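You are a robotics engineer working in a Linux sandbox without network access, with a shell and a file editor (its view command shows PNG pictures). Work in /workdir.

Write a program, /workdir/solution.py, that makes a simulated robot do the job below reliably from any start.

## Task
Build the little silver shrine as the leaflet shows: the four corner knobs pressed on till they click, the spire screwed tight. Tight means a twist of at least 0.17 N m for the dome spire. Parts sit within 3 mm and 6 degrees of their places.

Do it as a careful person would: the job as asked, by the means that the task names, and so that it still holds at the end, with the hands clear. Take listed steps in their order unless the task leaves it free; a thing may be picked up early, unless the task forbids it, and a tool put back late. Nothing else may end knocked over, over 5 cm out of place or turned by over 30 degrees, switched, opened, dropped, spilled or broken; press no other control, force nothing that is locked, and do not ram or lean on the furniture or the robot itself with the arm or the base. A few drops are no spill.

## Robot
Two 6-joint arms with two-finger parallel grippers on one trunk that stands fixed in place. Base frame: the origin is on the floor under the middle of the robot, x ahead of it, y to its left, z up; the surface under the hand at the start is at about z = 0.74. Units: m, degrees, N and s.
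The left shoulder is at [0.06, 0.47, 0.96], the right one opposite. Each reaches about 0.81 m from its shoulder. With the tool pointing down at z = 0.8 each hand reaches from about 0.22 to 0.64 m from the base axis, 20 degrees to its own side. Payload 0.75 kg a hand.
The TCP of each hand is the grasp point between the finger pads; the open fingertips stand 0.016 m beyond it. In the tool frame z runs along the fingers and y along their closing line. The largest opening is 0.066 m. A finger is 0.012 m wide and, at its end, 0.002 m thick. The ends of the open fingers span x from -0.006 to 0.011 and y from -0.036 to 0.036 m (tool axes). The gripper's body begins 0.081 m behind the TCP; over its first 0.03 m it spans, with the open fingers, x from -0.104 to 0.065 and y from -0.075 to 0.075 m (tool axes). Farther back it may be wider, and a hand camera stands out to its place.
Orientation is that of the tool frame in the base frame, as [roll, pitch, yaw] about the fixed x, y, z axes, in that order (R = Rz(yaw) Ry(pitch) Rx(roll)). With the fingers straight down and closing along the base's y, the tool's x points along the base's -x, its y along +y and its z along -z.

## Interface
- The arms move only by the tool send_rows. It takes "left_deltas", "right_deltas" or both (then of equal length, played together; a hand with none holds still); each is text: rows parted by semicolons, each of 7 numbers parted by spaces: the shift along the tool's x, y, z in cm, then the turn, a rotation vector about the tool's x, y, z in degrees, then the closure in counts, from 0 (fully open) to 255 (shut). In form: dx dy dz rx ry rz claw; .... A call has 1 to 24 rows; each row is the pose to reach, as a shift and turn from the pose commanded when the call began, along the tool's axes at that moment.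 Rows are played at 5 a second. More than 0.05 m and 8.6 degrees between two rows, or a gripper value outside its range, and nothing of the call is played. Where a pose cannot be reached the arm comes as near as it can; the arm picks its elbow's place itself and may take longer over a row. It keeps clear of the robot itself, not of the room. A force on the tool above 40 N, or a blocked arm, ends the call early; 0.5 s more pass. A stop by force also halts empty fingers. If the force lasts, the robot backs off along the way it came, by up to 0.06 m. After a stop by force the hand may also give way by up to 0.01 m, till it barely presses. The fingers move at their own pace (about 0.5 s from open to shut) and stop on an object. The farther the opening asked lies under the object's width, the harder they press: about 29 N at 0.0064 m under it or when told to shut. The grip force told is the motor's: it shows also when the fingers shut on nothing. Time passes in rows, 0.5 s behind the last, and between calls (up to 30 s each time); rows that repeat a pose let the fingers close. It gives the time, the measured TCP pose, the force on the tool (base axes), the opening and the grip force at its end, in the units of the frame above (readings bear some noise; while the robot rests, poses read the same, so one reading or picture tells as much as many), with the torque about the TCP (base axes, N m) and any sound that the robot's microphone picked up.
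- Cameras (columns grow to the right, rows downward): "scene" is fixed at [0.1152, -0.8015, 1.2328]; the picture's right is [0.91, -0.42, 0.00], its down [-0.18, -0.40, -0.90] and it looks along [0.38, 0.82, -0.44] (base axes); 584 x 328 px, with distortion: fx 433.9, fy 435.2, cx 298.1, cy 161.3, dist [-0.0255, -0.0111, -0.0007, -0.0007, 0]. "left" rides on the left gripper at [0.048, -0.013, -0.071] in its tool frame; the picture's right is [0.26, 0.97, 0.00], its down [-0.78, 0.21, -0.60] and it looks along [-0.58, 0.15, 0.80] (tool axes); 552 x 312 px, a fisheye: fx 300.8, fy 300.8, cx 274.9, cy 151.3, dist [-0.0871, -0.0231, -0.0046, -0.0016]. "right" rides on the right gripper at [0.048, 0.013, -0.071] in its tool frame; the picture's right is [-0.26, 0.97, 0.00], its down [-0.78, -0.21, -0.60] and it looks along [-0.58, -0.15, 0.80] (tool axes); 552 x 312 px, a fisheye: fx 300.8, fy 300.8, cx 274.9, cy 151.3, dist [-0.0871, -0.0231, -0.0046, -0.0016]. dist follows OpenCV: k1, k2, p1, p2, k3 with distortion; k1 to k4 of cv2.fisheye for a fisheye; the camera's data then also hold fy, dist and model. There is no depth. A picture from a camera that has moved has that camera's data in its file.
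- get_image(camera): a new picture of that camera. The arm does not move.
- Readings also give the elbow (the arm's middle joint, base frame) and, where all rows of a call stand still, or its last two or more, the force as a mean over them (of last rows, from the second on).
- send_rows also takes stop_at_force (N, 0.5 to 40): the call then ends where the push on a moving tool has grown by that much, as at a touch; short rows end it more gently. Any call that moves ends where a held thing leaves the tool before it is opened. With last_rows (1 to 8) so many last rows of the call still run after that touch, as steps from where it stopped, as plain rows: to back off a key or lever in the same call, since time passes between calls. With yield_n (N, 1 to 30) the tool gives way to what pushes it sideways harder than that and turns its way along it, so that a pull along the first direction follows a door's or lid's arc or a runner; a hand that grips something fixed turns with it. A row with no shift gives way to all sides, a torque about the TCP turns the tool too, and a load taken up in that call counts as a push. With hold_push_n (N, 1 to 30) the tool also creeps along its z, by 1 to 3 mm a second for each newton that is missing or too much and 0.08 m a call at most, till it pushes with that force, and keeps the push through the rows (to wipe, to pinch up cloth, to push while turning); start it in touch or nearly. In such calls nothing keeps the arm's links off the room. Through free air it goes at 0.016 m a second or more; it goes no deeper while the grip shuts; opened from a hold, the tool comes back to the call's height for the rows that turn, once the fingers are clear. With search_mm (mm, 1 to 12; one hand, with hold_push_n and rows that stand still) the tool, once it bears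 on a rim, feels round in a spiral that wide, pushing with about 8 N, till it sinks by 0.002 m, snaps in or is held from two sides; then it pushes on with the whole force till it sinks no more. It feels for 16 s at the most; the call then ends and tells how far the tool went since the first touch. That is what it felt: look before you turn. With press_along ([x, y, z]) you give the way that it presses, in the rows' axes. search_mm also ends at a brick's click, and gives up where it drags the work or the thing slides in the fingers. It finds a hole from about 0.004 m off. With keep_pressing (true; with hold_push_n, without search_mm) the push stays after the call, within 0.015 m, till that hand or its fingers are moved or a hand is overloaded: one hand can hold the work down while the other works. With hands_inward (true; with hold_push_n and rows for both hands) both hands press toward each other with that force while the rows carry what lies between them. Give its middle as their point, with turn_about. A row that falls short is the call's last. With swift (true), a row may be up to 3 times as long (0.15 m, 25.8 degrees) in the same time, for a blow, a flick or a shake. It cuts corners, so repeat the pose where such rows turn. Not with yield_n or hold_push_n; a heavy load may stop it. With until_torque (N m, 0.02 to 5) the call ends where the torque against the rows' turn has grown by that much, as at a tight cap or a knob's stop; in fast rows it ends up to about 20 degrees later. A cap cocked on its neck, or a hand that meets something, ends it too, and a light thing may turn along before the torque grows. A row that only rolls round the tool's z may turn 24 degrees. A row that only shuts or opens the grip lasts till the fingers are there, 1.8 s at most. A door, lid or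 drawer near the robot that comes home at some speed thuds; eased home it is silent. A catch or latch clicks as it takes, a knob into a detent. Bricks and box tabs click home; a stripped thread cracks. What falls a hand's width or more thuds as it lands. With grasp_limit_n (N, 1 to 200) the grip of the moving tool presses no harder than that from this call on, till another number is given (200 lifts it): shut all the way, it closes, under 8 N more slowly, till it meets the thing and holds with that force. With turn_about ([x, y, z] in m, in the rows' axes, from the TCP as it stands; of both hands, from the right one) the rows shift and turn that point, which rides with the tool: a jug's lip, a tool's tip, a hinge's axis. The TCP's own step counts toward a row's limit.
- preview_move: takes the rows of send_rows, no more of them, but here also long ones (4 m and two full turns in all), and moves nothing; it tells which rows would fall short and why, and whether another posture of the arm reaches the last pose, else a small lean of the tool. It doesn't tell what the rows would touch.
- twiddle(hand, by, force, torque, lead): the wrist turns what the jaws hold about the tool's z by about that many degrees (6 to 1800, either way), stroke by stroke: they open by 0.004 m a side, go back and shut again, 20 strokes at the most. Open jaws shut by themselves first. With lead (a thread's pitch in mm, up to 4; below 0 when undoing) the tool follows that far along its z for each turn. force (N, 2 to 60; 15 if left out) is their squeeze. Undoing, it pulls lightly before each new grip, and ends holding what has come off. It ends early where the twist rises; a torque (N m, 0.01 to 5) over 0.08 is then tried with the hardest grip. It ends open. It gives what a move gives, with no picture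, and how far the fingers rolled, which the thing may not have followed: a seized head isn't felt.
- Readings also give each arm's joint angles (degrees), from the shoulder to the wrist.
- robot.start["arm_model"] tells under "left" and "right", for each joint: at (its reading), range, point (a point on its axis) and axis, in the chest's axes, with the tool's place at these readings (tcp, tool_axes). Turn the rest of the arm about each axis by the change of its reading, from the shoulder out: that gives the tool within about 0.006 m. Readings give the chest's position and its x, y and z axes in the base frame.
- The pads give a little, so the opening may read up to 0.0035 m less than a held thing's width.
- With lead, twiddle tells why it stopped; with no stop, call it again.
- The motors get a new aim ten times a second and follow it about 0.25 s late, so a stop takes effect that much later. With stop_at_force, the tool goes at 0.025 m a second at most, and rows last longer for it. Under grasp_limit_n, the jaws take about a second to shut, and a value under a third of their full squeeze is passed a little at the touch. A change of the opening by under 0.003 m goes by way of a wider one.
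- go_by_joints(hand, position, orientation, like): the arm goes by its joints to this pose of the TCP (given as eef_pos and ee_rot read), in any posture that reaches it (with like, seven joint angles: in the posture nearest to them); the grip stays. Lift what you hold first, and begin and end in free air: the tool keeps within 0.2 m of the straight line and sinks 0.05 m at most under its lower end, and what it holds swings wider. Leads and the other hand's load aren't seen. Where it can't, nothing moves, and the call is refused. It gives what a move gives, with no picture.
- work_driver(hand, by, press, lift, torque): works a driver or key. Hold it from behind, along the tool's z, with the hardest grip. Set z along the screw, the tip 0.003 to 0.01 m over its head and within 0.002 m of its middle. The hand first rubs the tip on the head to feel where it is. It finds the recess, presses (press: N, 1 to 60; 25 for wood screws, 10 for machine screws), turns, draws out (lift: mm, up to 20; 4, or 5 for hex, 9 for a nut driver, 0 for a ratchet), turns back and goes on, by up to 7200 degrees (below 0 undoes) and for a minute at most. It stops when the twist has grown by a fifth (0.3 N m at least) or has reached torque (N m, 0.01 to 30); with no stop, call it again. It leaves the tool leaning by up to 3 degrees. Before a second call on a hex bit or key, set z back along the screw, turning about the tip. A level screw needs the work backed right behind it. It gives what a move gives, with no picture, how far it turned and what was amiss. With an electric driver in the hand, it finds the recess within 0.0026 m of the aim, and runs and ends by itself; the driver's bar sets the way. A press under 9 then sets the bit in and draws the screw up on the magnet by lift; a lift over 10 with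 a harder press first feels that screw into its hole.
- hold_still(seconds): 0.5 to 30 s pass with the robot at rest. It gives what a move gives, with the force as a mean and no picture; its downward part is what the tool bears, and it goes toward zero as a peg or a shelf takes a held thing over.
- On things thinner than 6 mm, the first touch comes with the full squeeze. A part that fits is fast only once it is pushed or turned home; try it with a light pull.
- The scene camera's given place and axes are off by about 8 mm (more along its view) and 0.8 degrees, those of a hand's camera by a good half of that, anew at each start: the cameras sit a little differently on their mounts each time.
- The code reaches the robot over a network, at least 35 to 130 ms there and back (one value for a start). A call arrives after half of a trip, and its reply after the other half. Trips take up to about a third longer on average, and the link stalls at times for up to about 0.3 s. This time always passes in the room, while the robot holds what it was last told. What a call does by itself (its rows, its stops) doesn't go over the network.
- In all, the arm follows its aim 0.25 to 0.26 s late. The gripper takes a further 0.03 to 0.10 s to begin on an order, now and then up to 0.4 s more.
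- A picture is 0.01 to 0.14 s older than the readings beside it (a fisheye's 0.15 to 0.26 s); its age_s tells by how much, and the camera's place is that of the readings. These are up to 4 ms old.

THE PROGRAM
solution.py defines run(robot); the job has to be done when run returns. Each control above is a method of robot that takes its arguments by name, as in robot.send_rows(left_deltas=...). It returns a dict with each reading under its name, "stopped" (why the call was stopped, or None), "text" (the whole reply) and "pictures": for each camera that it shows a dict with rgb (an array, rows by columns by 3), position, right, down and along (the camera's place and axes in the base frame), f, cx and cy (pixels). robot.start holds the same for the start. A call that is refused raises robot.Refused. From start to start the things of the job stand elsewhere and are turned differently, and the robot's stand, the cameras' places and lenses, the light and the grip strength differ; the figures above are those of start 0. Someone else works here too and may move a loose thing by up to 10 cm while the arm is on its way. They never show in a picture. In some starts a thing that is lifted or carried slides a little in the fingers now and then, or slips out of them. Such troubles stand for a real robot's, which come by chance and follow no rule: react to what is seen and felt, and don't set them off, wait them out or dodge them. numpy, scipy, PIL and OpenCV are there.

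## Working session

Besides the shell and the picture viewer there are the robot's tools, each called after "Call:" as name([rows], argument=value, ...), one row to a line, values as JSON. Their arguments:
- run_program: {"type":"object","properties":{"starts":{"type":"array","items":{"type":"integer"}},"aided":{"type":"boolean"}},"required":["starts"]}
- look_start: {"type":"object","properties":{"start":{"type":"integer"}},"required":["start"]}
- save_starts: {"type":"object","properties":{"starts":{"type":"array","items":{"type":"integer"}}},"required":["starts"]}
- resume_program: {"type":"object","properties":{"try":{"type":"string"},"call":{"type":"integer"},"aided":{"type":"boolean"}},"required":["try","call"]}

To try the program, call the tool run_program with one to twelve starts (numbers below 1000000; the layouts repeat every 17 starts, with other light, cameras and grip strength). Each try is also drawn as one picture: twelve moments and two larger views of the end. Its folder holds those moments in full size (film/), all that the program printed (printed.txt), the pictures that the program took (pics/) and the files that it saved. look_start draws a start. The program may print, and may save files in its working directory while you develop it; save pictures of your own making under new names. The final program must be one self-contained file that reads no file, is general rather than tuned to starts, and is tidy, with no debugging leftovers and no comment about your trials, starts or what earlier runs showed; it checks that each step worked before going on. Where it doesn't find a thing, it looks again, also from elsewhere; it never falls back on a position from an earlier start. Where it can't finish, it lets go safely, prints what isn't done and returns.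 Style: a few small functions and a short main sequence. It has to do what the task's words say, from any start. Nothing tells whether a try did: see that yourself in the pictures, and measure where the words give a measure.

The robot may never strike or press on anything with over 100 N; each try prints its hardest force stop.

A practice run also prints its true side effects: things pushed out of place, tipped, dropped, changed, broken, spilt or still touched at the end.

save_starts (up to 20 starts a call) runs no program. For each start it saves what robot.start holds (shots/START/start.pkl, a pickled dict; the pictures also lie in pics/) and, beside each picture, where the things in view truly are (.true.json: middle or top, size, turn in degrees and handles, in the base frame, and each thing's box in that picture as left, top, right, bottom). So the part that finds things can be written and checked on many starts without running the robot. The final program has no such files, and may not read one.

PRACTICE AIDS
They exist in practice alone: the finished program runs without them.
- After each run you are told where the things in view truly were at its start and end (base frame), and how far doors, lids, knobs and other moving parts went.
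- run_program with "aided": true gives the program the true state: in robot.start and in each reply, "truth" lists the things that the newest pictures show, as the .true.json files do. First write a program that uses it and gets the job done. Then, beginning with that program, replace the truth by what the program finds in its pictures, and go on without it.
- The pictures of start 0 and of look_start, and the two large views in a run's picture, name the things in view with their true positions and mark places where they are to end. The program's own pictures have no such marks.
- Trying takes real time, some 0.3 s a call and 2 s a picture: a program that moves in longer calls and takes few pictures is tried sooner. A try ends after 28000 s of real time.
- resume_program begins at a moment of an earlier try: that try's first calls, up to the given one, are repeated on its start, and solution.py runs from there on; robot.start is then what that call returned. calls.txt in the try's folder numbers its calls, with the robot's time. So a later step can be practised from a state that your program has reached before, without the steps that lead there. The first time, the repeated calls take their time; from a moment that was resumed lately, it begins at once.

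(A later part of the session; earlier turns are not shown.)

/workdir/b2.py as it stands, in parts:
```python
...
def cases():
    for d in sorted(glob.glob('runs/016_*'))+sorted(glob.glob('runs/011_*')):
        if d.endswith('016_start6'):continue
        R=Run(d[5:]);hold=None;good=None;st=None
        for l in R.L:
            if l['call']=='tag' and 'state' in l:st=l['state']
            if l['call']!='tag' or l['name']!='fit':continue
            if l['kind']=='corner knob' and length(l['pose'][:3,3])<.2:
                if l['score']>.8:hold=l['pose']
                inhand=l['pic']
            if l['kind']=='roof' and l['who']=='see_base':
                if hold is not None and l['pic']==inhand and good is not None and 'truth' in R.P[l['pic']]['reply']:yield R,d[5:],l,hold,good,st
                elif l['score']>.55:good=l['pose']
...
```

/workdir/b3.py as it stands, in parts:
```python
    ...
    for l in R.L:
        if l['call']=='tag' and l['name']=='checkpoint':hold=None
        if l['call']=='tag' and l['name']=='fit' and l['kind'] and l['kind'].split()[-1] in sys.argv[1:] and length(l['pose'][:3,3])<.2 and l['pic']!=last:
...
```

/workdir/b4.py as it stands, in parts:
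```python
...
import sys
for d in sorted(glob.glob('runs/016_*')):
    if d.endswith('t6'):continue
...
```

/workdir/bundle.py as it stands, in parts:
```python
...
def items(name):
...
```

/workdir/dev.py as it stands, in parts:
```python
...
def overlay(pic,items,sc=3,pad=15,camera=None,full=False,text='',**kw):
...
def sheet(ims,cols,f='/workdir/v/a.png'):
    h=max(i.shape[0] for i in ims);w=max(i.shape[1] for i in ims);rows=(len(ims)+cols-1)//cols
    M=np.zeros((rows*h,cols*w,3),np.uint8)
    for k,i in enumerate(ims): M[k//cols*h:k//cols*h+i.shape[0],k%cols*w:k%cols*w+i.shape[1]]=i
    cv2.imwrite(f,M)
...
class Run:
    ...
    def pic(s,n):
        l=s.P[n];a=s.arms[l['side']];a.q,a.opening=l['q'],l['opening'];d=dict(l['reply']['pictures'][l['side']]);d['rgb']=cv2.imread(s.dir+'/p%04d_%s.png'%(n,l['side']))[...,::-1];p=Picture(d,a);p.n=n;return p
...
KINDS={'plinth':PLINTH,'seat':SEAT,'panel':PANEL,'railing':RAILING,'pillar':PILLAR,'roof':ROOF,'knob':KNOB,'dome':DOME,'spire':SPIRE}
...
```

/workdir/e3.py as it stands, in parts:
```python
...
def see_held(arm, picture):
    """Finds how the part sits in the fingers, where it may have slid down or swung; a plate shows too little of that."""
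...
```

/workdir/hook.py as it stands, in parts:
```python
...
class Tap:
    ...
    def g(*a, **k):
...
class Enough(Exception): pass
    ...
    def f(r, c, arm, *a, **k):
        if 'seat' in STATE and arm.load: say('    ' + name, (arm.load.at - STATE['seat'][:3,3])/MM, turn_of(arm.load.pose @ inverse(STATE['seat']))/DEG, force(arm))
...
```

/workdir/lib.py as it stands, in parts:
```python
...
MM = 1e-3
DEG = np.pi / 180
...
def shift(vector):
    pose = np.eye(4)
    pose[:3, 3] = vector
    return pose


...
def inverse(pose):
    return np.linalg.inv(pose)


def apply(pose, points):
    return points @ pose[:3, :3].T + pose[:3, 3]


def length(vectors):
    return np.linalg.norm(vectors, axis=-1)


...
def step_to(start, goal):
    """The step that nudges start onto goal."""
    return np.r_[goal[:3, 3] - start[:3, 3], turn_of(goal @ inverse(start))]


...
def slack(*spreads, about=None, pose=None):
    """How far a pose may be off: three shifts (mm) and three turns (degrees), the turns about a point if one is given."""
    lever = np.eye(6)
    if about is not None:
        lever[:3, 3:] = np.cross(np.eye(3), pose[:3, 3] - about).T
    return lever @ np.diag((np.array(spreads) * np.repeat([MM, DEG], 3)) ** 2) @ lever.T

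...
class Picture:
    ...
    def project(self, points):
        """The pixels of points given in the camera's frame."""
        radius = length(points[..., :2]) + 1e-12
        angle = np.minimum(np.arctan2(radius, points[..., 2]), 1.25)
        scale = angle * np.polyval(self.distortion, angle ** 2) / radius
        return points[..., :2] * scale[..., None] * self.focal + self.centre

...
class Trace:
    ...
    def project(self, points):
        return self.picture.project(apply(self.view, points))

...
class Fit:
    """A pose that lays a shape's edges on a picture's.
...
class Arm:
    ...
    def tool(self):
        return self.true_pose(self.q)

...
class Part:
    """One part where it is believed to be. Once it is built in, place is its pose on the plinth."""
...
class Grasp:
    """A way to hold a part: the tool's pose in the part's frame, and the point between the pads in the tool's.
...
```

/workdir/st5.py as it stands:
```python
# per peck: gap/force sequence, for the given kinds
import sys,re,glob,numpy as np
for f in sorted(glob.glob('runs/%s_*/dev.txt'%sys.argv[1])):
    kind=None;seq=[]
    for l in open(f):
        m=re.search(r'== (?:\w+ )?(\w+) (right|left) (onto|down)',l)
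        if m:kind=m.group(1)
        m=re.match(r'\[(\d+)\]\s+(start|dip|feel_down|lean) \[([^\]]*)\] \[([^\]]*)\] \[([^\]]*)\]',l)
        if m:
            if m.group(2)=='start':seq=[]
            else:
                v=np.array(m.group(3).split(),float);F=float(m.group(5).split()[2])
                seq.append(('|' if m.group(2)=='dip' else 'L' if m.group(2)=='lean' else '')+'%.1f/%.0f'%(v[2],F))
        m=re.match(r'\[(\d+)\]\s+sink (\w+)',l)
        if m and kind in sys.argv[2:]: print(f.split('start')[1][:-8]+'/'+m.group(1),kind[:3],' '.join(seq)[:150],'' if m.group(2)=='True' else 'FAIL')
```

```bash
cd /workdir; export OMP_NUM_THREADS=1; cat > b6.py <<'EOF'
# replay see_held over each carry, for round kinds
import sys,lib
from dev import *
S={}
F=lib.Fit
class Spy(F):
    def __init__(s,*a,**k):F.__init__(s,*a,**k);FITS.append(s)
lib.Fit=Spy
for d in sorted(glob.glob('runs/016_*')):
    R=Run(d[5:]);last=0;arm=None
    for l in R.L:
        if l['call']=='tag' and l['name']=='checkpoint':arm=None
        if l['call']=='tag' and l['name']=='fit' and l['kind'] and l['kind'].split()[-1] in sys.argv[1:] and length(l['pose'][:3,3])<.2 and l['pic']!=last:
            last=l['pic'];k=KINDS[l['kind'].split()[-1]];p=R.pic(last);first=arm is None;arm=p.arm
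            if first:arm.hold=l['guess'];arm.load=Part(k,np.eye(4));arm.grasp=Grasp(k,inverse(l['guess']),np.array([.0025,0,.01]));ref=None
            FITS=[];g=arm.hold;see_held(arm,p);mv=step_to(g,arm.hold)/np.repeat([MM,DEG],3)
            sc=max([f.score for f in FITS if f.pose is arm.hold]+[0]) or -FITS[0].score
            T=[t for t in R.P[last]['reply'].get('truth',[]) if t['name'].endswith(l['kind'].split()[-1])]
            c=apply(arm.load.pose,(k.low+k.high)/2);e=min((c-np.array(t['centre']) for t in T),key=length)/MM if T else np.zeros(3)
            S.setdefault((k.name,first),[]).append((abs(sc),length(mv[:3]),FITS[0].score))
            if (not first and length(mv[:3])>1.2) or sc<.5 or (first and length(mv[:3])>4):print(d[14:],last,k.name,'first'*first,'%.2f>%.2f'%(FITS[0].score,sc),mv.round(1),'err',e.round(1),'prev',ref)
            ref=e.round(1)
for k,v in S.items():v=np.array(v);print(k,len(v),np.percentile(v[:,0],[0,10,50]),np.percentile(v[:,1],[50,90,100]))
EOF
python3 b6.py seat pillar roof dome spire knob
```

```text
12 226 pillar  0.46>0.46 [ 0.1  0.3  0.1 -0.2  0.1  0. ] err [-3.9  2.7 -2. ] prev [-4.4  2.1 -1.8]
12 255 pillar  0.37>-0.37 [ 0.  0.  0.  0. -0.  0.] err [-4.4  4.4 -1.4] prev [-3.4  3.4  0.7]
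12 285 pillar  0.38>-0.38 [ 0.  0.  0.  0. -0. -0.] err [-3.3  3.8 -1.4] prev [-3.7  2.1  1.4]
12 287 pillar  0.36>-0.36 [ 0.  0.  0.  0. -0. -0.] err [-3.7  2.7 -1. ] prev [-3.3  3.8 -1.4]
12 488 corner knob  0.50>0.94 [ -1.2  -0.3  -1.3   0.2 -11.4   0.2] err [-4.2  3.9 -0.7] prev [-4.2  4.1 -0.4]
12 684 dome first 0.21>0.65 [ 2.4  0.1  4.3 -0.9 -0.7  0.3] err [-4.   2.1 -1.7] prev None
12 686 dome  0.46>0.46 [-0.3 -0.   0.1  0.  -0.3  0. ] err [-3.4  4.3 -0.2] prev [-4.   2.1 -1.7]
12 688 dome  0.48>0.48 [-0.  -0.  -0.   0.  -0.   0.1] err [-3.8  4.   0. ] prev [-3.4  4.3 -0.2]
12 728 spire first 0.26>0.92 [ 5.3 -0.2  2.9 -0.5  1.   0.8] err [-3.7  3.1 -3. ] prev None
14 192 pillar  0.45>-0.45 [ 0.  0.  0.  0. -0. -0.] err [ 1.  -1.6 -1.4] prev [ 1.7 -1.1  0.8]
14 194 pillar  0.50>0.50 [-0.5 -0.2  0.3  0.1 -0.  -0. ] err [ 1.1 -1.6 -1.7] prev [ 1.  -1.6 -1.4]
14 248 pillar  0.49>0.49 [ 0.1 -0.  -0.1 -0.   0.   0. ] err [ 1.8 -1.  -0.6] prev [ 1.8 -1.5 -0.1]
14 250 pillar  0.47>0.47 [-0.  -0.1 -0.1  0.1 -0.  -0. ] err [ 1.2 -1.4 -0.1] prev [ 1.8 -1.  -0.6]
15 266 pillar  0.63>0.63 [ 3.4 -0.5  1.1  0.4  2.5 -0. ] err [-7.7  0.6  0.1] prev [-4.7  0.4  0.9]
15 296 pillar  0.61>0.61 [ 2.2 -0.4  1.5  0.3  1.8 -0. ] err [-7.2  1.5  1.1] prev [-5.2  0.9  1.4]
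16 245 pillar  0.46>0.46 [-0.4 -0.  -0.2  0.1 -0.3  0. ] err [-3.1 -6.2 -1.5] prev [-5.4 -6.4 -0.5]
16 247 pillar  0.43>-0.43 [ 0.  0.  0. -0.  0.  0.] err [-3.4 -6.4 -1.8] prev [-3.1 -6.2 -1.5]
16 277 pillar  0.48>0.48 [ 0.1  0.1 -0.1 -0.1  0.   0. ] err [-1.8 -6.1 -1.7] prev [-1.5 -5.8 -1.5]
16 307 pillar  0.40>-0.40 [ 0.  0.  0.  0.  0. -0.] err [-3.1 -4.3 -1.4] prev [-4.7 -7.4 -1.5]
16 309 pillar  0.36>-0.36 [ 0.  0.  0.  0.  0. -0.] err [-3.4 -4.3 -0.7] prev [-3.1 -4.3 -1.4]
16 337 pillar  0.45>-0.45 [ 0.  0.  0.  0. -0. -0.] err [-1.2 -4.1 -1. ] prev [-1.5 -3.7 -1.2]
2 203 pillar first 0.37>0.73 [ 4.8  2.9  9.7 -1.8  4.1 -0.2] err [ 0.2 -2.3 -1.8] prev None
2 208 pillar  0.48>0.48 [ 0.2  0.  -0.2 -0.   0.  -0. ] err [ 0.1 -2.3 -1.9] prev [-0.8 -2.1 -1.9]
2 238 pillar first 0.67>0.67 [-4.  -0.4 -0.5  0.2 -2.8 -0. ] err [ 0.5 -0.8 -0.4] prev None
2 242 pillar  0.48>0.48 [-0.2  0.1  0.1 -0.1 -0.1 -0. ] err [ 0.8 -2.  -0.8] prev [ 1.3 -1.4 -1. ]
2 433 corner knob  0.97>0.97 [ 0.6 -0.  -1.  -0.   1.8 -0. ] err [-1.8 -3.9 -0.2] prev [ 0.1 -2.2 -1.5]
2 587 corner knob  0.65>0.65 [-0.1  0.5  1.3 -0.  -1.7 -0. ] err [ 0.5 -3.5 -3.5] prev [ 1.  -2.  -0.9]
2 589 corner knob  0.49>1.00 [ -2.   -0.5  -2.5  -0.1 -13.1  -0. ] err [ 1.1 -2.3 -1.8] prev [ 0.5 -3.5 -3.5]
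3 219 pillar  0.47>0.47 [-0.2  0.1 -0.1 -0.1 -0.1 -0. ] err [ 1.8 -1.4 -1.3] prev [ 3.1 -0.3 -0.9]
3 221 pillar  0.44>-0.44 [ 0.  0.  0.  0. -0.  0.] err [ 1.5 -1.3 -1.4] prev [ 1.8 -1.4 -1.3]
3 418 corner knob  0.48>0.78 [ -3.8  -0.2  -2.1   0.2 -16.6   0.3] err [ 2.7 -1.3 -2.2] prev [ 2.4 -1.7 -0.6]
5 69 lotus seat  0.76>0.76 [ 0.6  0.6 -1.3 -0.1 -0.4  0.3] err [ 4.1 -2.3  3. ] prev [ 0.9 -1.2  1.8]
5 183 pillar first 0.40>0.66 [ 0.8  0.8  8.  -0.7  0.4  0.1] err [ 2.8  0.1 -1. ] prev None
5 186 pillar  0.48>0.48 [ 0.2 -0.4 -0.9  0.2  0.4 -0. ] err [ 1.1 -0.3 -0.3] prev [ 2.8  0.1 -1. ]
5 188 pillar  0.48>0.48 [ 0.1 -0.  -0.2  0.  -0.1  0. ] err [ 1.4 -0.7 -0.6] prev [ 1.1 -0.3 -0.3]
5 277 pillar  0.49>0.49 [-0.1 -0.   0.1  0.  -0.1  0. ] err [2.8 0.2 0.1] prev [ 3.1 -0.3 -0.3]
5 279 pillar  0.45>0.45 [ 0.1 -0.  -0.2  0.  -0.1 -0. ] err [ 2.8 -0.6  0.5] prev [2.8 0.2 0.1]
5 443 corner knob  0.12>0.56 [ -5.4  -0.2  -5.1  -0.2 -10.7  -0.1] err [10.2 -4.7 -0.5] prev [ 2.6 -0.7 -1.1]
5 445 corner knob  0.42>0.69 [ 2.4  0.9 -4.3  0.2 -2.5 -0.4] err [ 8.7 -4.2  4.7] prev [10.2 -4.7 -0.5]
5 458 corner knob  0.51>0.51 [ 1.2 -0.4  1.  -0.  -0.6  0.1] err [ 8.2 -3.4  5.4] prev [ 8.7 -4.2  4.7]
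5 473 corner knob  0.35>-0.35 [ 0.  0.  0. -0. -0.  0.] err [ 3.4 -6.7  7. ] prev [ 8.1 -4.3  4.7]
5 587 corner knob  0.42>0.61 [ 2.3 -0.8 -1.4  0.2 14.8 -0.1] err [3.1 2.5 1.1] prev [ 1.  -0.5  0.3]
6 400 pillar  0.44>-0.44 [ 0.  0.  0. -0.  0.  0.] err [ 6.  -6.1  1.5] prev [ 5.6 -6.   0.8]
6 465 roof  0.86>0.86 [-2.6 -0.   4.9  0.3  0.7  0.1] err [ 4.6 -3.   3.9] prev [ 5.8 -3.6  4.2]
6 490 roof  0.71>0.71 [-0.  -0.   3.7  0.3  0.1  0.2] err [ 6.3 -6.6  0.9] prev [ 5.6 -5.9  1.8]
7 70 lotus seat  0.69>0.69 [-1.  -0.2  0.9 -0.  -1.8 -0.1] err [ 1.1 -1.4  0.8] prev [ 1.6 -2.7  2.1]
7 182 pillar  0.39>-0.39 [ 0.  0.  0.  0.  0. -0.] err [ 0.8 -3.6  0.3] prev [ 0.8 -3.  -0.2]
7 184 pillar  0.44>-0.44 [ 0.  0.  0.  0.  0. -0.] err [ 1.1 -3.1  0. ] prev [ 0.8 -3.6  0.3]
7 298 roof  0.68>0.68 [-0.9 -0.3  5.1  0.4  0.7  0.2] err [-2.6  1.1  1. ] prev [-3.8  0.3  1.6]
('lotus seat', True) 10 [0.59 0.6  0.72] [1.29 1.54 2.08]
('lotus seat', False) 20 [0.65 0.66 0.73] [0.19 0.61 1.53]
('pillar', True) 36 [0.61 0.64 0.71] [ 1.43  3.01 11.22]
('pillar', False) 72 [0.36 0.44 0.53] [0.19 0.46 3.6 ]
('roof', True) 14 [0.63 0.68 0.75] [0.78 1.92 2.03]
('roof', False) 23 [0.57 0.58 0.69] [0.1  2.97 5.54]
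('corner knob', True) 38 [0.62 0.81 0.96] [0.89 1.63 3.04]
('corner knob', False) 105 [0.35 0.79 0.95] [0.28 0.84 7.43]
('dome', True) 5 [0.53 0.56 0.65] [1.97 3.75 4.94]
('dome', False) 9 [0.46 0.48 0.53] [0.22 0.47 0.51]
('spire', True) 7 [0.87 0.88 0.91] [0.99 3.31 5.98]
('spire', False) 11 [0.82 0.85 0.89] [0.24 0.45 0.56]
```

```bash
cd /workdir; python3 st5.py 016 roof dome spire seat | cut -c1-110; python3 st5.py 016 pillar panel railing | awk 'NF>5' | cut -c1-130
```

```text
12/75 sea |7.9/4 0.9/2 L-0.6/10 
12/326 roo |8.9/-0 2.9/5 2.9/7 L2.4/8 
12/705 dom |45.6/3 0.5/9 L0.1/7 
12/738 spi |4.2/-2 -0.2/2 L-0.6/7 
14/76 sea |7.3/3 -0.0/6 L-0.2/8 
14/316 roo |8.0/0 1.6/4 L-0.5/7 
15/94 sea |7.5/3 0.9/3 L-0.3/6 
15/421 roo |9.1/-0 2.6/3 2.4/5 L1.7/8 
15/566 dom |42.4/-2 0.6/3 L-0.2/7 
15/616 spi |2.4/1 0.1/7 L0.0/8 
16/90 sea |7.3/5 0.4/3 L-0.4/10 
16/450 roo |8.7/-3 1.4/2 L0.3/6 
16/605 dom |43.6/-1 0.8/3 L0.1/9 
16/659 spi |5.0/2 -0.8/3 L-1.5/8 
2/86 sea |9.0/5 0.1/5 L-0.1/10 
2/337 roo |8.4/-1 2.4/4 2.0/4 L0.3/6 
3/76 sea |7.9/3 0.0/5 L-0.4/11 
3/379 roo |7.8/-1 1.9/4 L1.1/6 
3/643 dom |44.5/0 0.3/8 L0.3/7 
3/668 spi |0.1/-4 L-0.1/6 
4/80 sea |8.2/4 0.7/6 L0.5/11 
5/78 sea |6.7/4 2.4/6 2.2/11 L2.2/14 
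5/346 roo |11.7/0 2.3/4 1.5/9 L1.3/10 
6/94 sea |6.6/2 1.5/6 L1.2/8 
6/524 roo |14.0/2 13.3/11 |13.1/5 12.9/12 |13.3/3 12.8/9 |13.2/2 7.3/11 4.4/17 4.2/20 L4.4/10 
7/78 sea |7.5/4 -0.1/3 L-0.9/10 
7/333 roo |9.9/-2 2.4/8 2.2/10 L2.1/10 
12/113 pan |11.6/4 11.4/10 |10.6/2 2.5/9 2.5/10 L2.1/9 
12/149 rai |11.1/3 3.1/10 3.1/12 L3.0/14 
12/177 rai |10.8/3 2.1/6 1.4/8 L1.2/9 
14/138 rai |10.4/3 2.6/2 -0.6/4 L-0.8/9 
15/177 rai |8.0/3 8.0/6 |9.9/3 8.0/7 7.8/10 |9.2/1 7.4/8 7.2/9 |7.3/2 7.5/8 |9.3/2 4.8/6 -2.1/3 L-5.3/9 
15/232 rai |21.3/15 17.7/20 17.4/23 |9.0/1 8.2/4 |17.8/12 17.7/18 |17.9/11 17.4/19 |17.5/11 17.6/19 |17.8/11 17.6/16 |17.6/10 17.2
15/355 pil |11.3/6 11.1/11 |11.5/5 11.1/15 |11.2/7 11.1/13 |9.8/1 0.7/2 L0.4/9 
16/119 pan |10.8/2 2.3/12 2.2/14 L2.2/15 
16/211 rai |16.7/10 15.9/17 |11.3/5 11.0/9 |12.7/6 12.3/15 |11.8/6 11.2/14 |12.7/5 12.1/16 |12.0/6 11.8/12 |16.4/10 11.5/15 10.5/1
16/226 rai |11.4/2 2.8/14 2.7/17 L2.7/14 
2/147 rai |11.3/2 3.2/6 2.7/5 L-2.1/3 
2/186 rai |17.7/10 17.6/17 |9.9/1 5.1/11 4.9/16 L4.9/10 
3/140 rai |8.8/2 3.4/4 3.3/7 L2.7/8 
3/173 rai |10.1/2 3.1/6 3.0/10 L3.1/10 
3/321 pil |10.5/3 10.4/8 |9.3/-0 2.1/3 0.5/3 L-0.5/8 
4/107 pan |7.6/0 -0.0/3 L-8.8/2 FAIL
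4/121 pan |10.2/2 -2.2/4 L-9.0/3 FAIL
4/133 pan |10.0/2 -3.9/3 L-9.4/9 FAIL
4/155 pan |8.9/1 5.6/12 5.4/17 |8.6/-0 5.2/12 4.5/16 L3.4/12 
4/227 pan |8.9/3 0.2/3 L-7.7/2 FAIL
4/239 pan |7.9/0 3.9/14 4.0/16 L4.2/12 
6/172 pan |13.7/7 12.3/13 |12.3/7 8.8/12 7.4/13 |9.3/1 8.0/12 |15.1/6 14.9/15 |8.7/0 7.4/13 |9.8/2 6.8/7 5.4/12 |10.2/3 5.8/10 4.3
6/227 rai |13.2/6 13.0/11 |9.4/2 8.5/10 |12.9/6 12.7/10 |12.3/4 5.1/11 1.8/8 L1.3/10 
6/261 rai |10.4/2 3.4/8 3.2/9 L3.0/11 
6/372 pil |10.9/4 10.9/9 |11.0/2 10.5/13 |10.8/2 10.7/10 |11.0/3 10.5/13 |10.8/3 10.6/10 |11.9/2 10.4/10 |13.2/3 9.6/10 -0.3/10 L-
7/133 rai |10.0/2 2.6/10 2.2/12 L2.1/10 
7/163 rai |9.8/2 3.3/10 3.2/13 L3.2/14 
```

```bash
cd /workdir; export OMP_NUM_THREADS=1; cat > p1.py <<'EOF'
# first in-hand looks at plates: silhouette score against x shift
import sys
from dev import *
ims=[]
def sil(p,k,hold):
    ev=(0.3+0.7*p.made_of['gold']-1.3*p.made_of['felt'])*p.free
    out=[]
    for x in np.arange(-12,12.1,1):
        cov=np.zeros(ev.shape,np.uint8)
        for s in k.shape.solids:
            px=p.project(apply(inverse(p.arm.mount)@hold@shift(x*MM*X),s))
            cv2.fillConvexPoly(cov,cv2.convexHull((16*px).astype(np.int32)),1,shift=4)
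        out.append((cov*ev).sum())
    return np.array(out)
for d in sorted(glob.glob('runs/016_*')):
    R=Run(d[5:]);last=0;first=True
    for l in R.L:
        if l['call']=='tag' and l['name']=='checkpoint':first=True
        if l['call']=='tag' and l['name']=='fit' and l['kind'] and l['kind'].split()[-1] in ('panel','railing') and length(l['pose'][:3,3])<.2 and first:
            first=False;k=KINDS[l['kind'].split()[-1]];p=R.pic(l['pic']);g=l['guess']
            S=slack(1.5,.7,1.5,.7,2,1,about=np.array([.0025,0,.01]),pose=g)
            f=Fit(p,k.shape,g,S,camera=p.arm.mount,shaded=True);s=sil(p,k,f.pose)
            fs=[Fit(p,k.shape,g@shift(x*MM*X),slack(1.5,.7,1.5,.7,.7,1,about=np.array([.0025,0,.01]),pose=g),camera=p.arm.mount,shaded=True) for x in (-9,-6,-3,0,3,6,9)]
            print(d[14:],l['pic'],k.name[-5:],'lean %.0f'%(np.arctan2(g[0,2],-g[2,2])/DEG),'%.2f'%f.score,'sil',s.argmax()-12,'fits',' '.join('%.0f:%.2f'%((inverse(f.pose)@q.pose)[0,3]/MM,q.score) for q in fs))
            if len(ims)<12:ims.append(cv2.resize(overlay(p,[(k.shape,f.pose)],sc=1,camera=p.arm.mount,full=True,text='%s/%d'%(d[14:],l['pic']))[:,130:420],None,fx=1,fy=1))
sheet(ims,6)
EOF
python3 p1.py
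```

```text
12 94 panel lean -0 0.86 sil 0 fits -9:0.58 -6:0.60 -1:0.71 0:0.83 0:0.87 5:0.53 8:0.53
12 132 iling lean -43 0.93 sil -1 fits -7:0.39 -3:0.84 -1:0.93 0:0.96 2:0.96 7:0.42 10:0.39
12 164 iling lean -0 0.73 sil -1 fits -8:0.31 -3:0.47 -2:0.42 0:0.73 3:0.50 6:0.35 10:0.33
14 94 panel lean -8 0.91 sil -1 fits -6:0.49 -3:0.68 0:0.74 2:0.78 3:0.72 5:0.74 8:0.41
14 125 iling lean -16 0.90 sil 0 fits -10:0.34 -6:0.38 -1:0.78 -0:0.89 1:0.84 4:0.61 9:0.54
14 158 iling lean -0 0.73 sil -3 fits -10:0.53 -5:0.33 -4:0.50 0:0.72 0:0.76 4:0.45 8:0.41
15 110 panel lean -0 0.89 sil 0 fits -8:0.59 -2:0.75 0:0.91 0:0.90 0:0.91 6:0.52 10:0.52
15 139 iling lean 37 0.75 sil 0 fits -8:0.44 -4:0.57 -1:0.77 -0:0.76 1:0.79 5:0.41 8:0.34
15 193 iling lean -0 0.84 sil -1 fits -8:0.44 -5:0.59 -3:0.68 0:0.83 0:0.86 6:0.39 9:0.47
16 106 panel lean -0 0.91 sil -1 fits -9:0.68 -5:0.75 -2:0.83 -0:0.87 -0:0.85 4:0.51 8:0.48
16 134 iling lean 31 0.67 sil -2 fits -7:0.55 -3:0.71 -2:0.76 -0:0.68 3:0.54 6:0.47 9:0.28
16 165 iling lean -0 0.89 sil -4 fits -9:0.54 -3:0.64 -2:0.69 0:0.89 3:0.52 5:0.42 10:0.29
2 102 panel lean -0 0.83 sil 0 fits -10:0.47 -6:0.58 -2:0.60 0:0.80 2:0.85 3:0.92 5:0.70
2 131 iling lean 43 0.86 sil 0 fits -8:0.39 -4:0.71 -1:0.78 -0:0.84 2:0.80 4:0.66 8:0.36
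2 165 iling lean -0 0.94 sil -6 fits -10:0.58 -8:0.54 -4:0.62 -0:0.94 0:0.94 4:0.52 7:0.54
3 95 panel lean -0 0.91 sil -1 fits -9:0.52 -5:0.49 -2:0.85 -0:0.91 -0:0.93 2:0.57 8:0.52
3 127 iling lean 43 0.89 sil 10 fits -10:0.41 -4:0.69 -1:0.91 -0:0.89 1:0.84 3:0.80 7:0.44
3 158 iling lean -0 0.91 sil -5 fits -8:0.62 -7:0.62 -4:0.64 0:0.91 0:0.89 4:0.60 8:0.55
4 95 panel lean -0 0.83 sil -1 fits -8:0.58 -5:0.66 -1:0.73 1:0.80 3:0.80 4:0.68 7:0.52
4 214 panel lean -0 0.72 sil -1 fits -8:0.62 -6:0.60 -2:0.67 0:0.68 2:0.66 4:0.49 7:0.46
5 93 panel lean -0 0.64 sil -1 fits -9:0.42 -7:0.44 -3:0.55 -0:0.63 2:0.91 2:0.93 5:0.59
5 123 iling lean 31 0.59 sil -3 fits -8:0.62 -3:0.83 -3:0.87 0:0.60 3:0.48 6:0.41 9:0.32
5 152 iling lean -0 0.77 sil -4 fits -9:0.36 -5:0.51 -3:0.59 -0:0.78 1:0.69 4:0.59 9:0.43
6 112 panel lean 16 0.87 sil 0 fits -8:0.46 -6:0.54 -1:0.71 -0:0.86 0:0.87 5:0.54 8:0.48
6 189 iling lean 43 0.78 sil 0 fits -8:0.36 -3:0.68 -0:0.80 -0:0.73 2:0.79 4:0.74 9:0.34
6 246 iling lean -0 0.84 sil 7 fits -8:0.47 -6:0.56 -4:0.62 -0:0.86 0:0.79 5:0.61 8:0.47
7 93 panel lean -0 0.89 sil -1 fits -9:0.46 -6:0.46 -1:0.85 -1:0.79 -0:0.83 3:0.48 8:0.46
7 120 iling lean 24 0.83 sil 0 fits -9:0.38 -5:0.61 -2:0.67 -0:0.85 3:0.55 5:0.51 8:0.38
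7 151 iling lean -0 0.79 sil -1 fits -8:0.46 -4:0.61 -0:0.75 0:0.76 3:0.53 6:0.21 9:0.19
```

View /workdir/v/a.png

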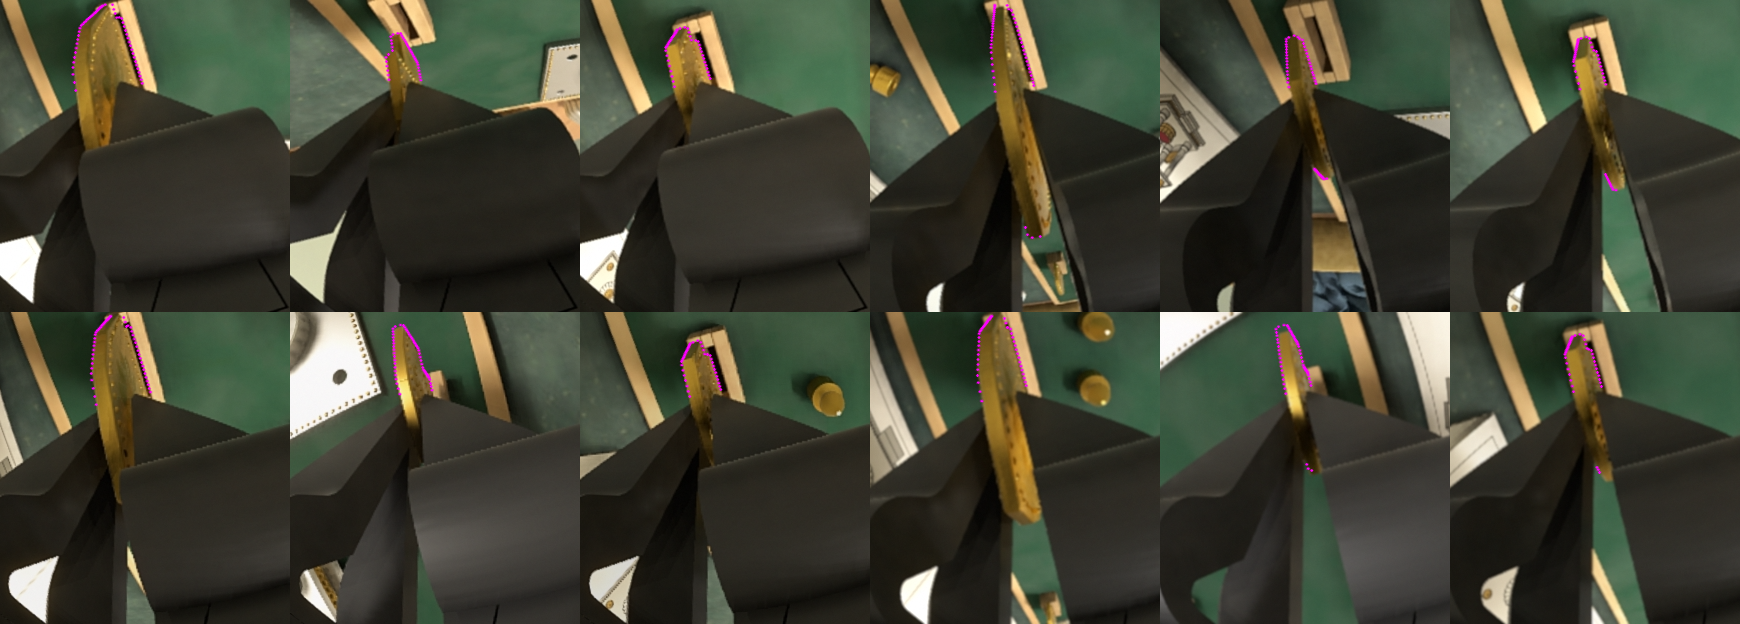

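```bash
cd /workdir; export OMP_NUM_THREADS=1; cat > p2.py <<'EOF'
# later in-hand looks at plates: score of the first fit's pose, and the true tilt
import sys
from dev import *
for d in sorted(glob.glob('runs/016_*'))+sorted(glob.glob('runs/011_*')):
    R=Run(d[5:]);last=0;hold=None;line=''
    for l in R.L+[dict(call='tag',name='checkpoint')]:
        if l['call']=='tag' and l['name']=='checkpoint':
            if line:print(line)
            hold=None;line=''
        if l['call']=='tag' and l['name']=='fit' and l['kind'] and l['kind'].split()[-1] in ('panel','railing') and length(l['pose'][:3,3])<.2 and l['pic']!=last:
            last=l['pic'];k=KINDS[l['kind'].split()[-1]];p=R.pic(last);g=l['guess'] if hold is None else hold
            f=Fit(p,k.shape,g,slack(1.5,.7,1.5,.7,2,1,about=np.array([.0025,0,.01]),pose=g),camera=p.arm.mount,shaded=True)
            if hold is None:hold=f.pose;line='%s/%d %s l%.0f'%(d[7:].replace('_start',':'),last,k.name[-5:-2],np.arctan2(g[0,2],-g[2,2])/DEG);n=0
            n+=1
            if n>3:continue
            T=[t for t in R.P[last]['reply'].get('truth',[]) if t['name'].endswith(l['kind'].split()[-1])]
            P=p.arm.tool@hold;c=apply(P,(k.low+k.high)/2);t=min(T,key=lambda t:length(c-np.array(t['centre']))) if T else None
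            line+=' | %.2f x%.1f'%(f.score,(inverse(hold)@f.pose)[0,3]/MM)+(' t%.0f/%.0f z%.0f'%(t['tilt'],np.arccos(P[2,2])/DEG,(t['centre'][2]-c[2])/MM) if t else '')
EOF
python3 p2.py | awk '{print}' | cut -c1-130
```

```text
6:12/94 pan l-0 | 0.86 x0.0 t1/2 z2 | 0.69 x-0.3 t2/1 z3 | 0.65 x-0.5 t1/1 z2
6:12/132 ili l-43 | 0.93 x0.0 t1/2 z-1 | 0.76 x0.0 t1/1 z-1 | 0.83 x0.1 t1/1 z-2
6:12/164 ili l-0 | 0.73 x0.0 t1/1 z-1 | 0.83 x-0.8 t4/3 z-4 | 0.73 x-0.9 t4/3 z-4
6:14/94 pan l-8 | 0.91 x-0.0 t0/3 z-0 | 0.82 x0.2 t2/1 z-0 | 0.78 x2.7 t3/1 z0
6:14/125 ili l-16 | 0.90 x0.0 t12/12 z1 | 0.80 x-0.2 t1/0 z0 | 0.79 x0.2 t0/0 z-0
6:14/158 ili l-0 | 0.73 x0.0 t0/1 z1 | 0.83 x-0.1 t1/0 z1 | 0.83 x-0.3 t0/1 z0
6:15/110 pan l-0 | 0.89 x0.0 t0/2 z1 | 0.78 x-0.1 t1/1 z0 | 0.80 x-1.3 t1/1 z-0
6:15/139 ili l37 | 0.75 x0.0 t0/0 z0 | 0.84 x-0.6 t1/0 z-0 | 0.81 x-1.1 t1/1 z0
6:15/193 ili l-0 | 0.84 x-0.0 t1/1 z-0 | 0.90 x0.2 t1/0 z-2 | 0.72 x0.5 t10/12 z-7
6:16/106 pan l-0 | 0.91 x0.0 t1/1 z1 | 0.78 x-0.2 t1/0 z-1 | 0.67 x-0.2 t0/1 z-0
6:16/134 ili l31 | 0.67 x-0.0 t2/2 z-0 | 0.73 x-1.4 t3/4 z-1 | 0.53 x-1.1 t4/4 z0
6:16/165 ili l-0 | 0.89 x-0.0 t1/1 z0 | 0.75 x0.2 t1/1 z-1 | 0.86 x0.2 t1/1 z-1
6:2/102 pan l-0 | 0.83 x0.0 t1/1 z3 | 0.73 x1.4 t1/1 z2 | 0.71 x1.1 t1/1 z1
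6:2/131 ili l43 | 0.86 x0.0 t4/4 z1 | 0.78 x-0.3 t2/2 z0 | 0.90 x-0.2 t2/1 z0
6:2/165 ili l-0 | 0.94 x-0.0 t1/1 z1 | 0.70 x-0.1 t2/1 z-5 | 0.88 x-1.7 t2/0 z-5
6:3/95 pan l-0 | 0.91 x0.0 t1/1 z1 | 0.90 x-0.3 t1/1 z1 | 0.92 x0.2 t2/1 z1
6:3/127 ili l43 | 0.89 x0.0 t4/4 z1 | 0.83 x-0.0 t1/0 z-0 | 0.91 x-0.2 t2/2 z-1
6:3/158 ili l-0 | 0.91 x-0.0 t0/1 z1 | 0.84 x-0.7 t0/0 z-3 | 0.96 x-0.5 t0/0 z-3
6:4/95 pan l-0 | 0.83 x0.0 t0/1 z1 | 0.73 x1.0 t0/1 z3 | 0.79 x0.8 t2/3 z2
6:4/214 pan l-0 | 0.72 x-0.0 t1/1 z2 | 0.76 x1.0 t1/1 z3 | 0.82 x1.0 t3/4 z3
6:5/93 pan l-0 | 0.64 x0.0 t0/0 z1 | 0.79 x2.0 t1/1 z0 | 0.96 x2.1 t1/1 z0
6:5/123 ili l31 | 0.59 x0.0 t1/2 z-2 | 0.63 x0.2 t0/0 z-3 | 0.65 x-0.2 t4/4 z-3
6:5/152 ili l-0 | 0.77 x-0.0 t0/1 z0 | 0.93 x-0.1 t1/0 z-1 | 0.91 x-0.3 t0/1 z-1
6:6/112 pan l16 | 0.87 x-0.0 t1/1 z2 | 0.79 x-0.0 t1/1 z0 | 0.82 x-0.2 t2/2 z0
6:6/189 ili l43 | 0.78 x0.0 t15/14 z1 | 0.85 x0.2 t12/11 z1 | 0.79 x-0.3 t12/11 z0
6:6/246 ili l-0 | 0.84 x0.0 t0/1 z-1 | 0.88 x0.3 t1/1 z-3 | 0.94 x0.3 t1/0 z-2
6:7/93 pan l-0 | 0.89 x-0.0 t1/2 z1 | 0.70 x0.3 t1/0 z-1 | 0.72 x-0.7 t1/1 z-1
6:7/120 ili l24 | 0.83 x-0.0 t6/6 z0 | 0.81 x-1.1 t2/1 z-3 | 0.83 x-0.9 t2/1 z-4
6:7/151 ili l-0 | 0.79 x0.0 t0/1 z-2 | 0.85 x0.1 t1/1 z-4 | 0.87 x0.2 t0/1 z-3
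1:0/141 pan l-0 | 0.90 x0.0 t0/1 z1 | 0.73 x-0.5 t1/1 z0 | 0.82 x-0.1 t0/0 z-0
1:0/457 ili l31 | 0.76 x0.0 t12/12 z1
1:0/558 ili l-0 | 0.88 x0.0 t0/1 z0 | 0.77 x-0.3 t0/1 z-1 | 0.90 x0.6 t0/1 z-1
1:1/131 pan l-0 | 0.83 x0.0 t0/1 z1 | 0.93 x-0.7 t1/0 z-3 | 0.72 x-2.1 t1/1 z-4
1:1/204 ili l16 | 0.90 x0.0 t0/1 z2 | 0.73 x0.4 t3/2 z-3 | 0.78 x0.3 t3/2 z-3
1:1/229 ili l-0 | 0.85 x0.0 t0/0 z1 | 0.80 x-0.2 t1/1 z-0 | 0.66 x-0.2 t0/0 z-0
1:10/90 pan l-0 | 0.94 x0.0 t1/1 z2 | 0.88 x-0.1 t0/0 z1 | 0.91 x0.1 t1/1 z1
1:10/117 ili l24 | 0.91 x-0.0 t0/1 z0 | 0.89 x-0.4 t1/0 z-1 | 0.87 x-0.5 t2/1 z-0
1:10/146 ili l-0 | 0.90 x0.0 t0/1 z1 | 0.95 x0.1 t1/1 z0 | 0.86 x0.1 t1/1 z0
1:13/132 pan l-0 | 0.88 x0.0 t0/1 z1 | 0.95 x0.3 t0/1 z0 | 0.87 x0.5 t0/0 z0
1:13/156 ili l31 | 0.83 x0.0 t0/0 z2 | 0.84 x-0.5 t2/1 z-0 | 0.89 x-0.9 t2/0 z-1
1:13/182 ili l-0 | 0.84 x0.0 t0/1 z1 | 0.88 x0.3 t1/1 z1 | 0.85 x0.4 t0/1 z2
1:2/91 pan l-0 | 0.92 x0.0 t0/1 z1 | 0.85 x-0.1 t1/1 z1 | 0.88 x0.4 t1/1 z1
1:2/118 ili l37 | 0.70 x-0.0 t6/5 z2 | 0.71 x-0.1 t5/3 z1 | 0.75 x-0.4 t4/3 z1
1:2/151 ili l-0 | 0.85 x-0.0 t0/0 z1 | 0.91 x0.3 t1/1 z1 | 0.78 x0.1 t0/0 z0
1:6/209 pan l-8 | 0.56 x-0.0 t0/1 z2 | 0.82 x1.1 t1/1 z0 | 0.74 x0.4 t0/0 z0
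1:6/277 ili l43 | 0.25 x0.0 t11/16 z0
1:8/86 pan l-0 | 0.97 x0.0 t1/1 z1 | 0.99 x-0.2 t1/1 z1 | 0.98 x-0.2 t1/1 z0
1:8/113 ili l24 | 0.88 x0.0 t0/0 z-0 | 0.83 x-0.2 t0/0 z-1 | 0.80 x0.2 t1/0 z-0
1:8/143 ili l-0 | 0.89 x0.0 t0/1 z0 | 0.88 x0.1 t2/2 z1 | 0.92 x0.1 t2/1 z1
1:9/103 pan l-0 | 0.92 x0.0 t0/1 z1 | 0.85 x-0.1 t1/0 z1 | 0.89 x-0.4 t1/0 z1
1:9/131 ili l24 | 0.89 x-0.0 t0/0 z1 | 0.79 x-0.3 t1/1 z-1 | 0.76 x-0.2 t1/0 z-0
1:9/161 ili l-0 | 0.82 x0.0 t0/1 z1 | 0.78 x-0.3 t3/2 z1 | 0.58 x-0.1 t2/2 z1
```

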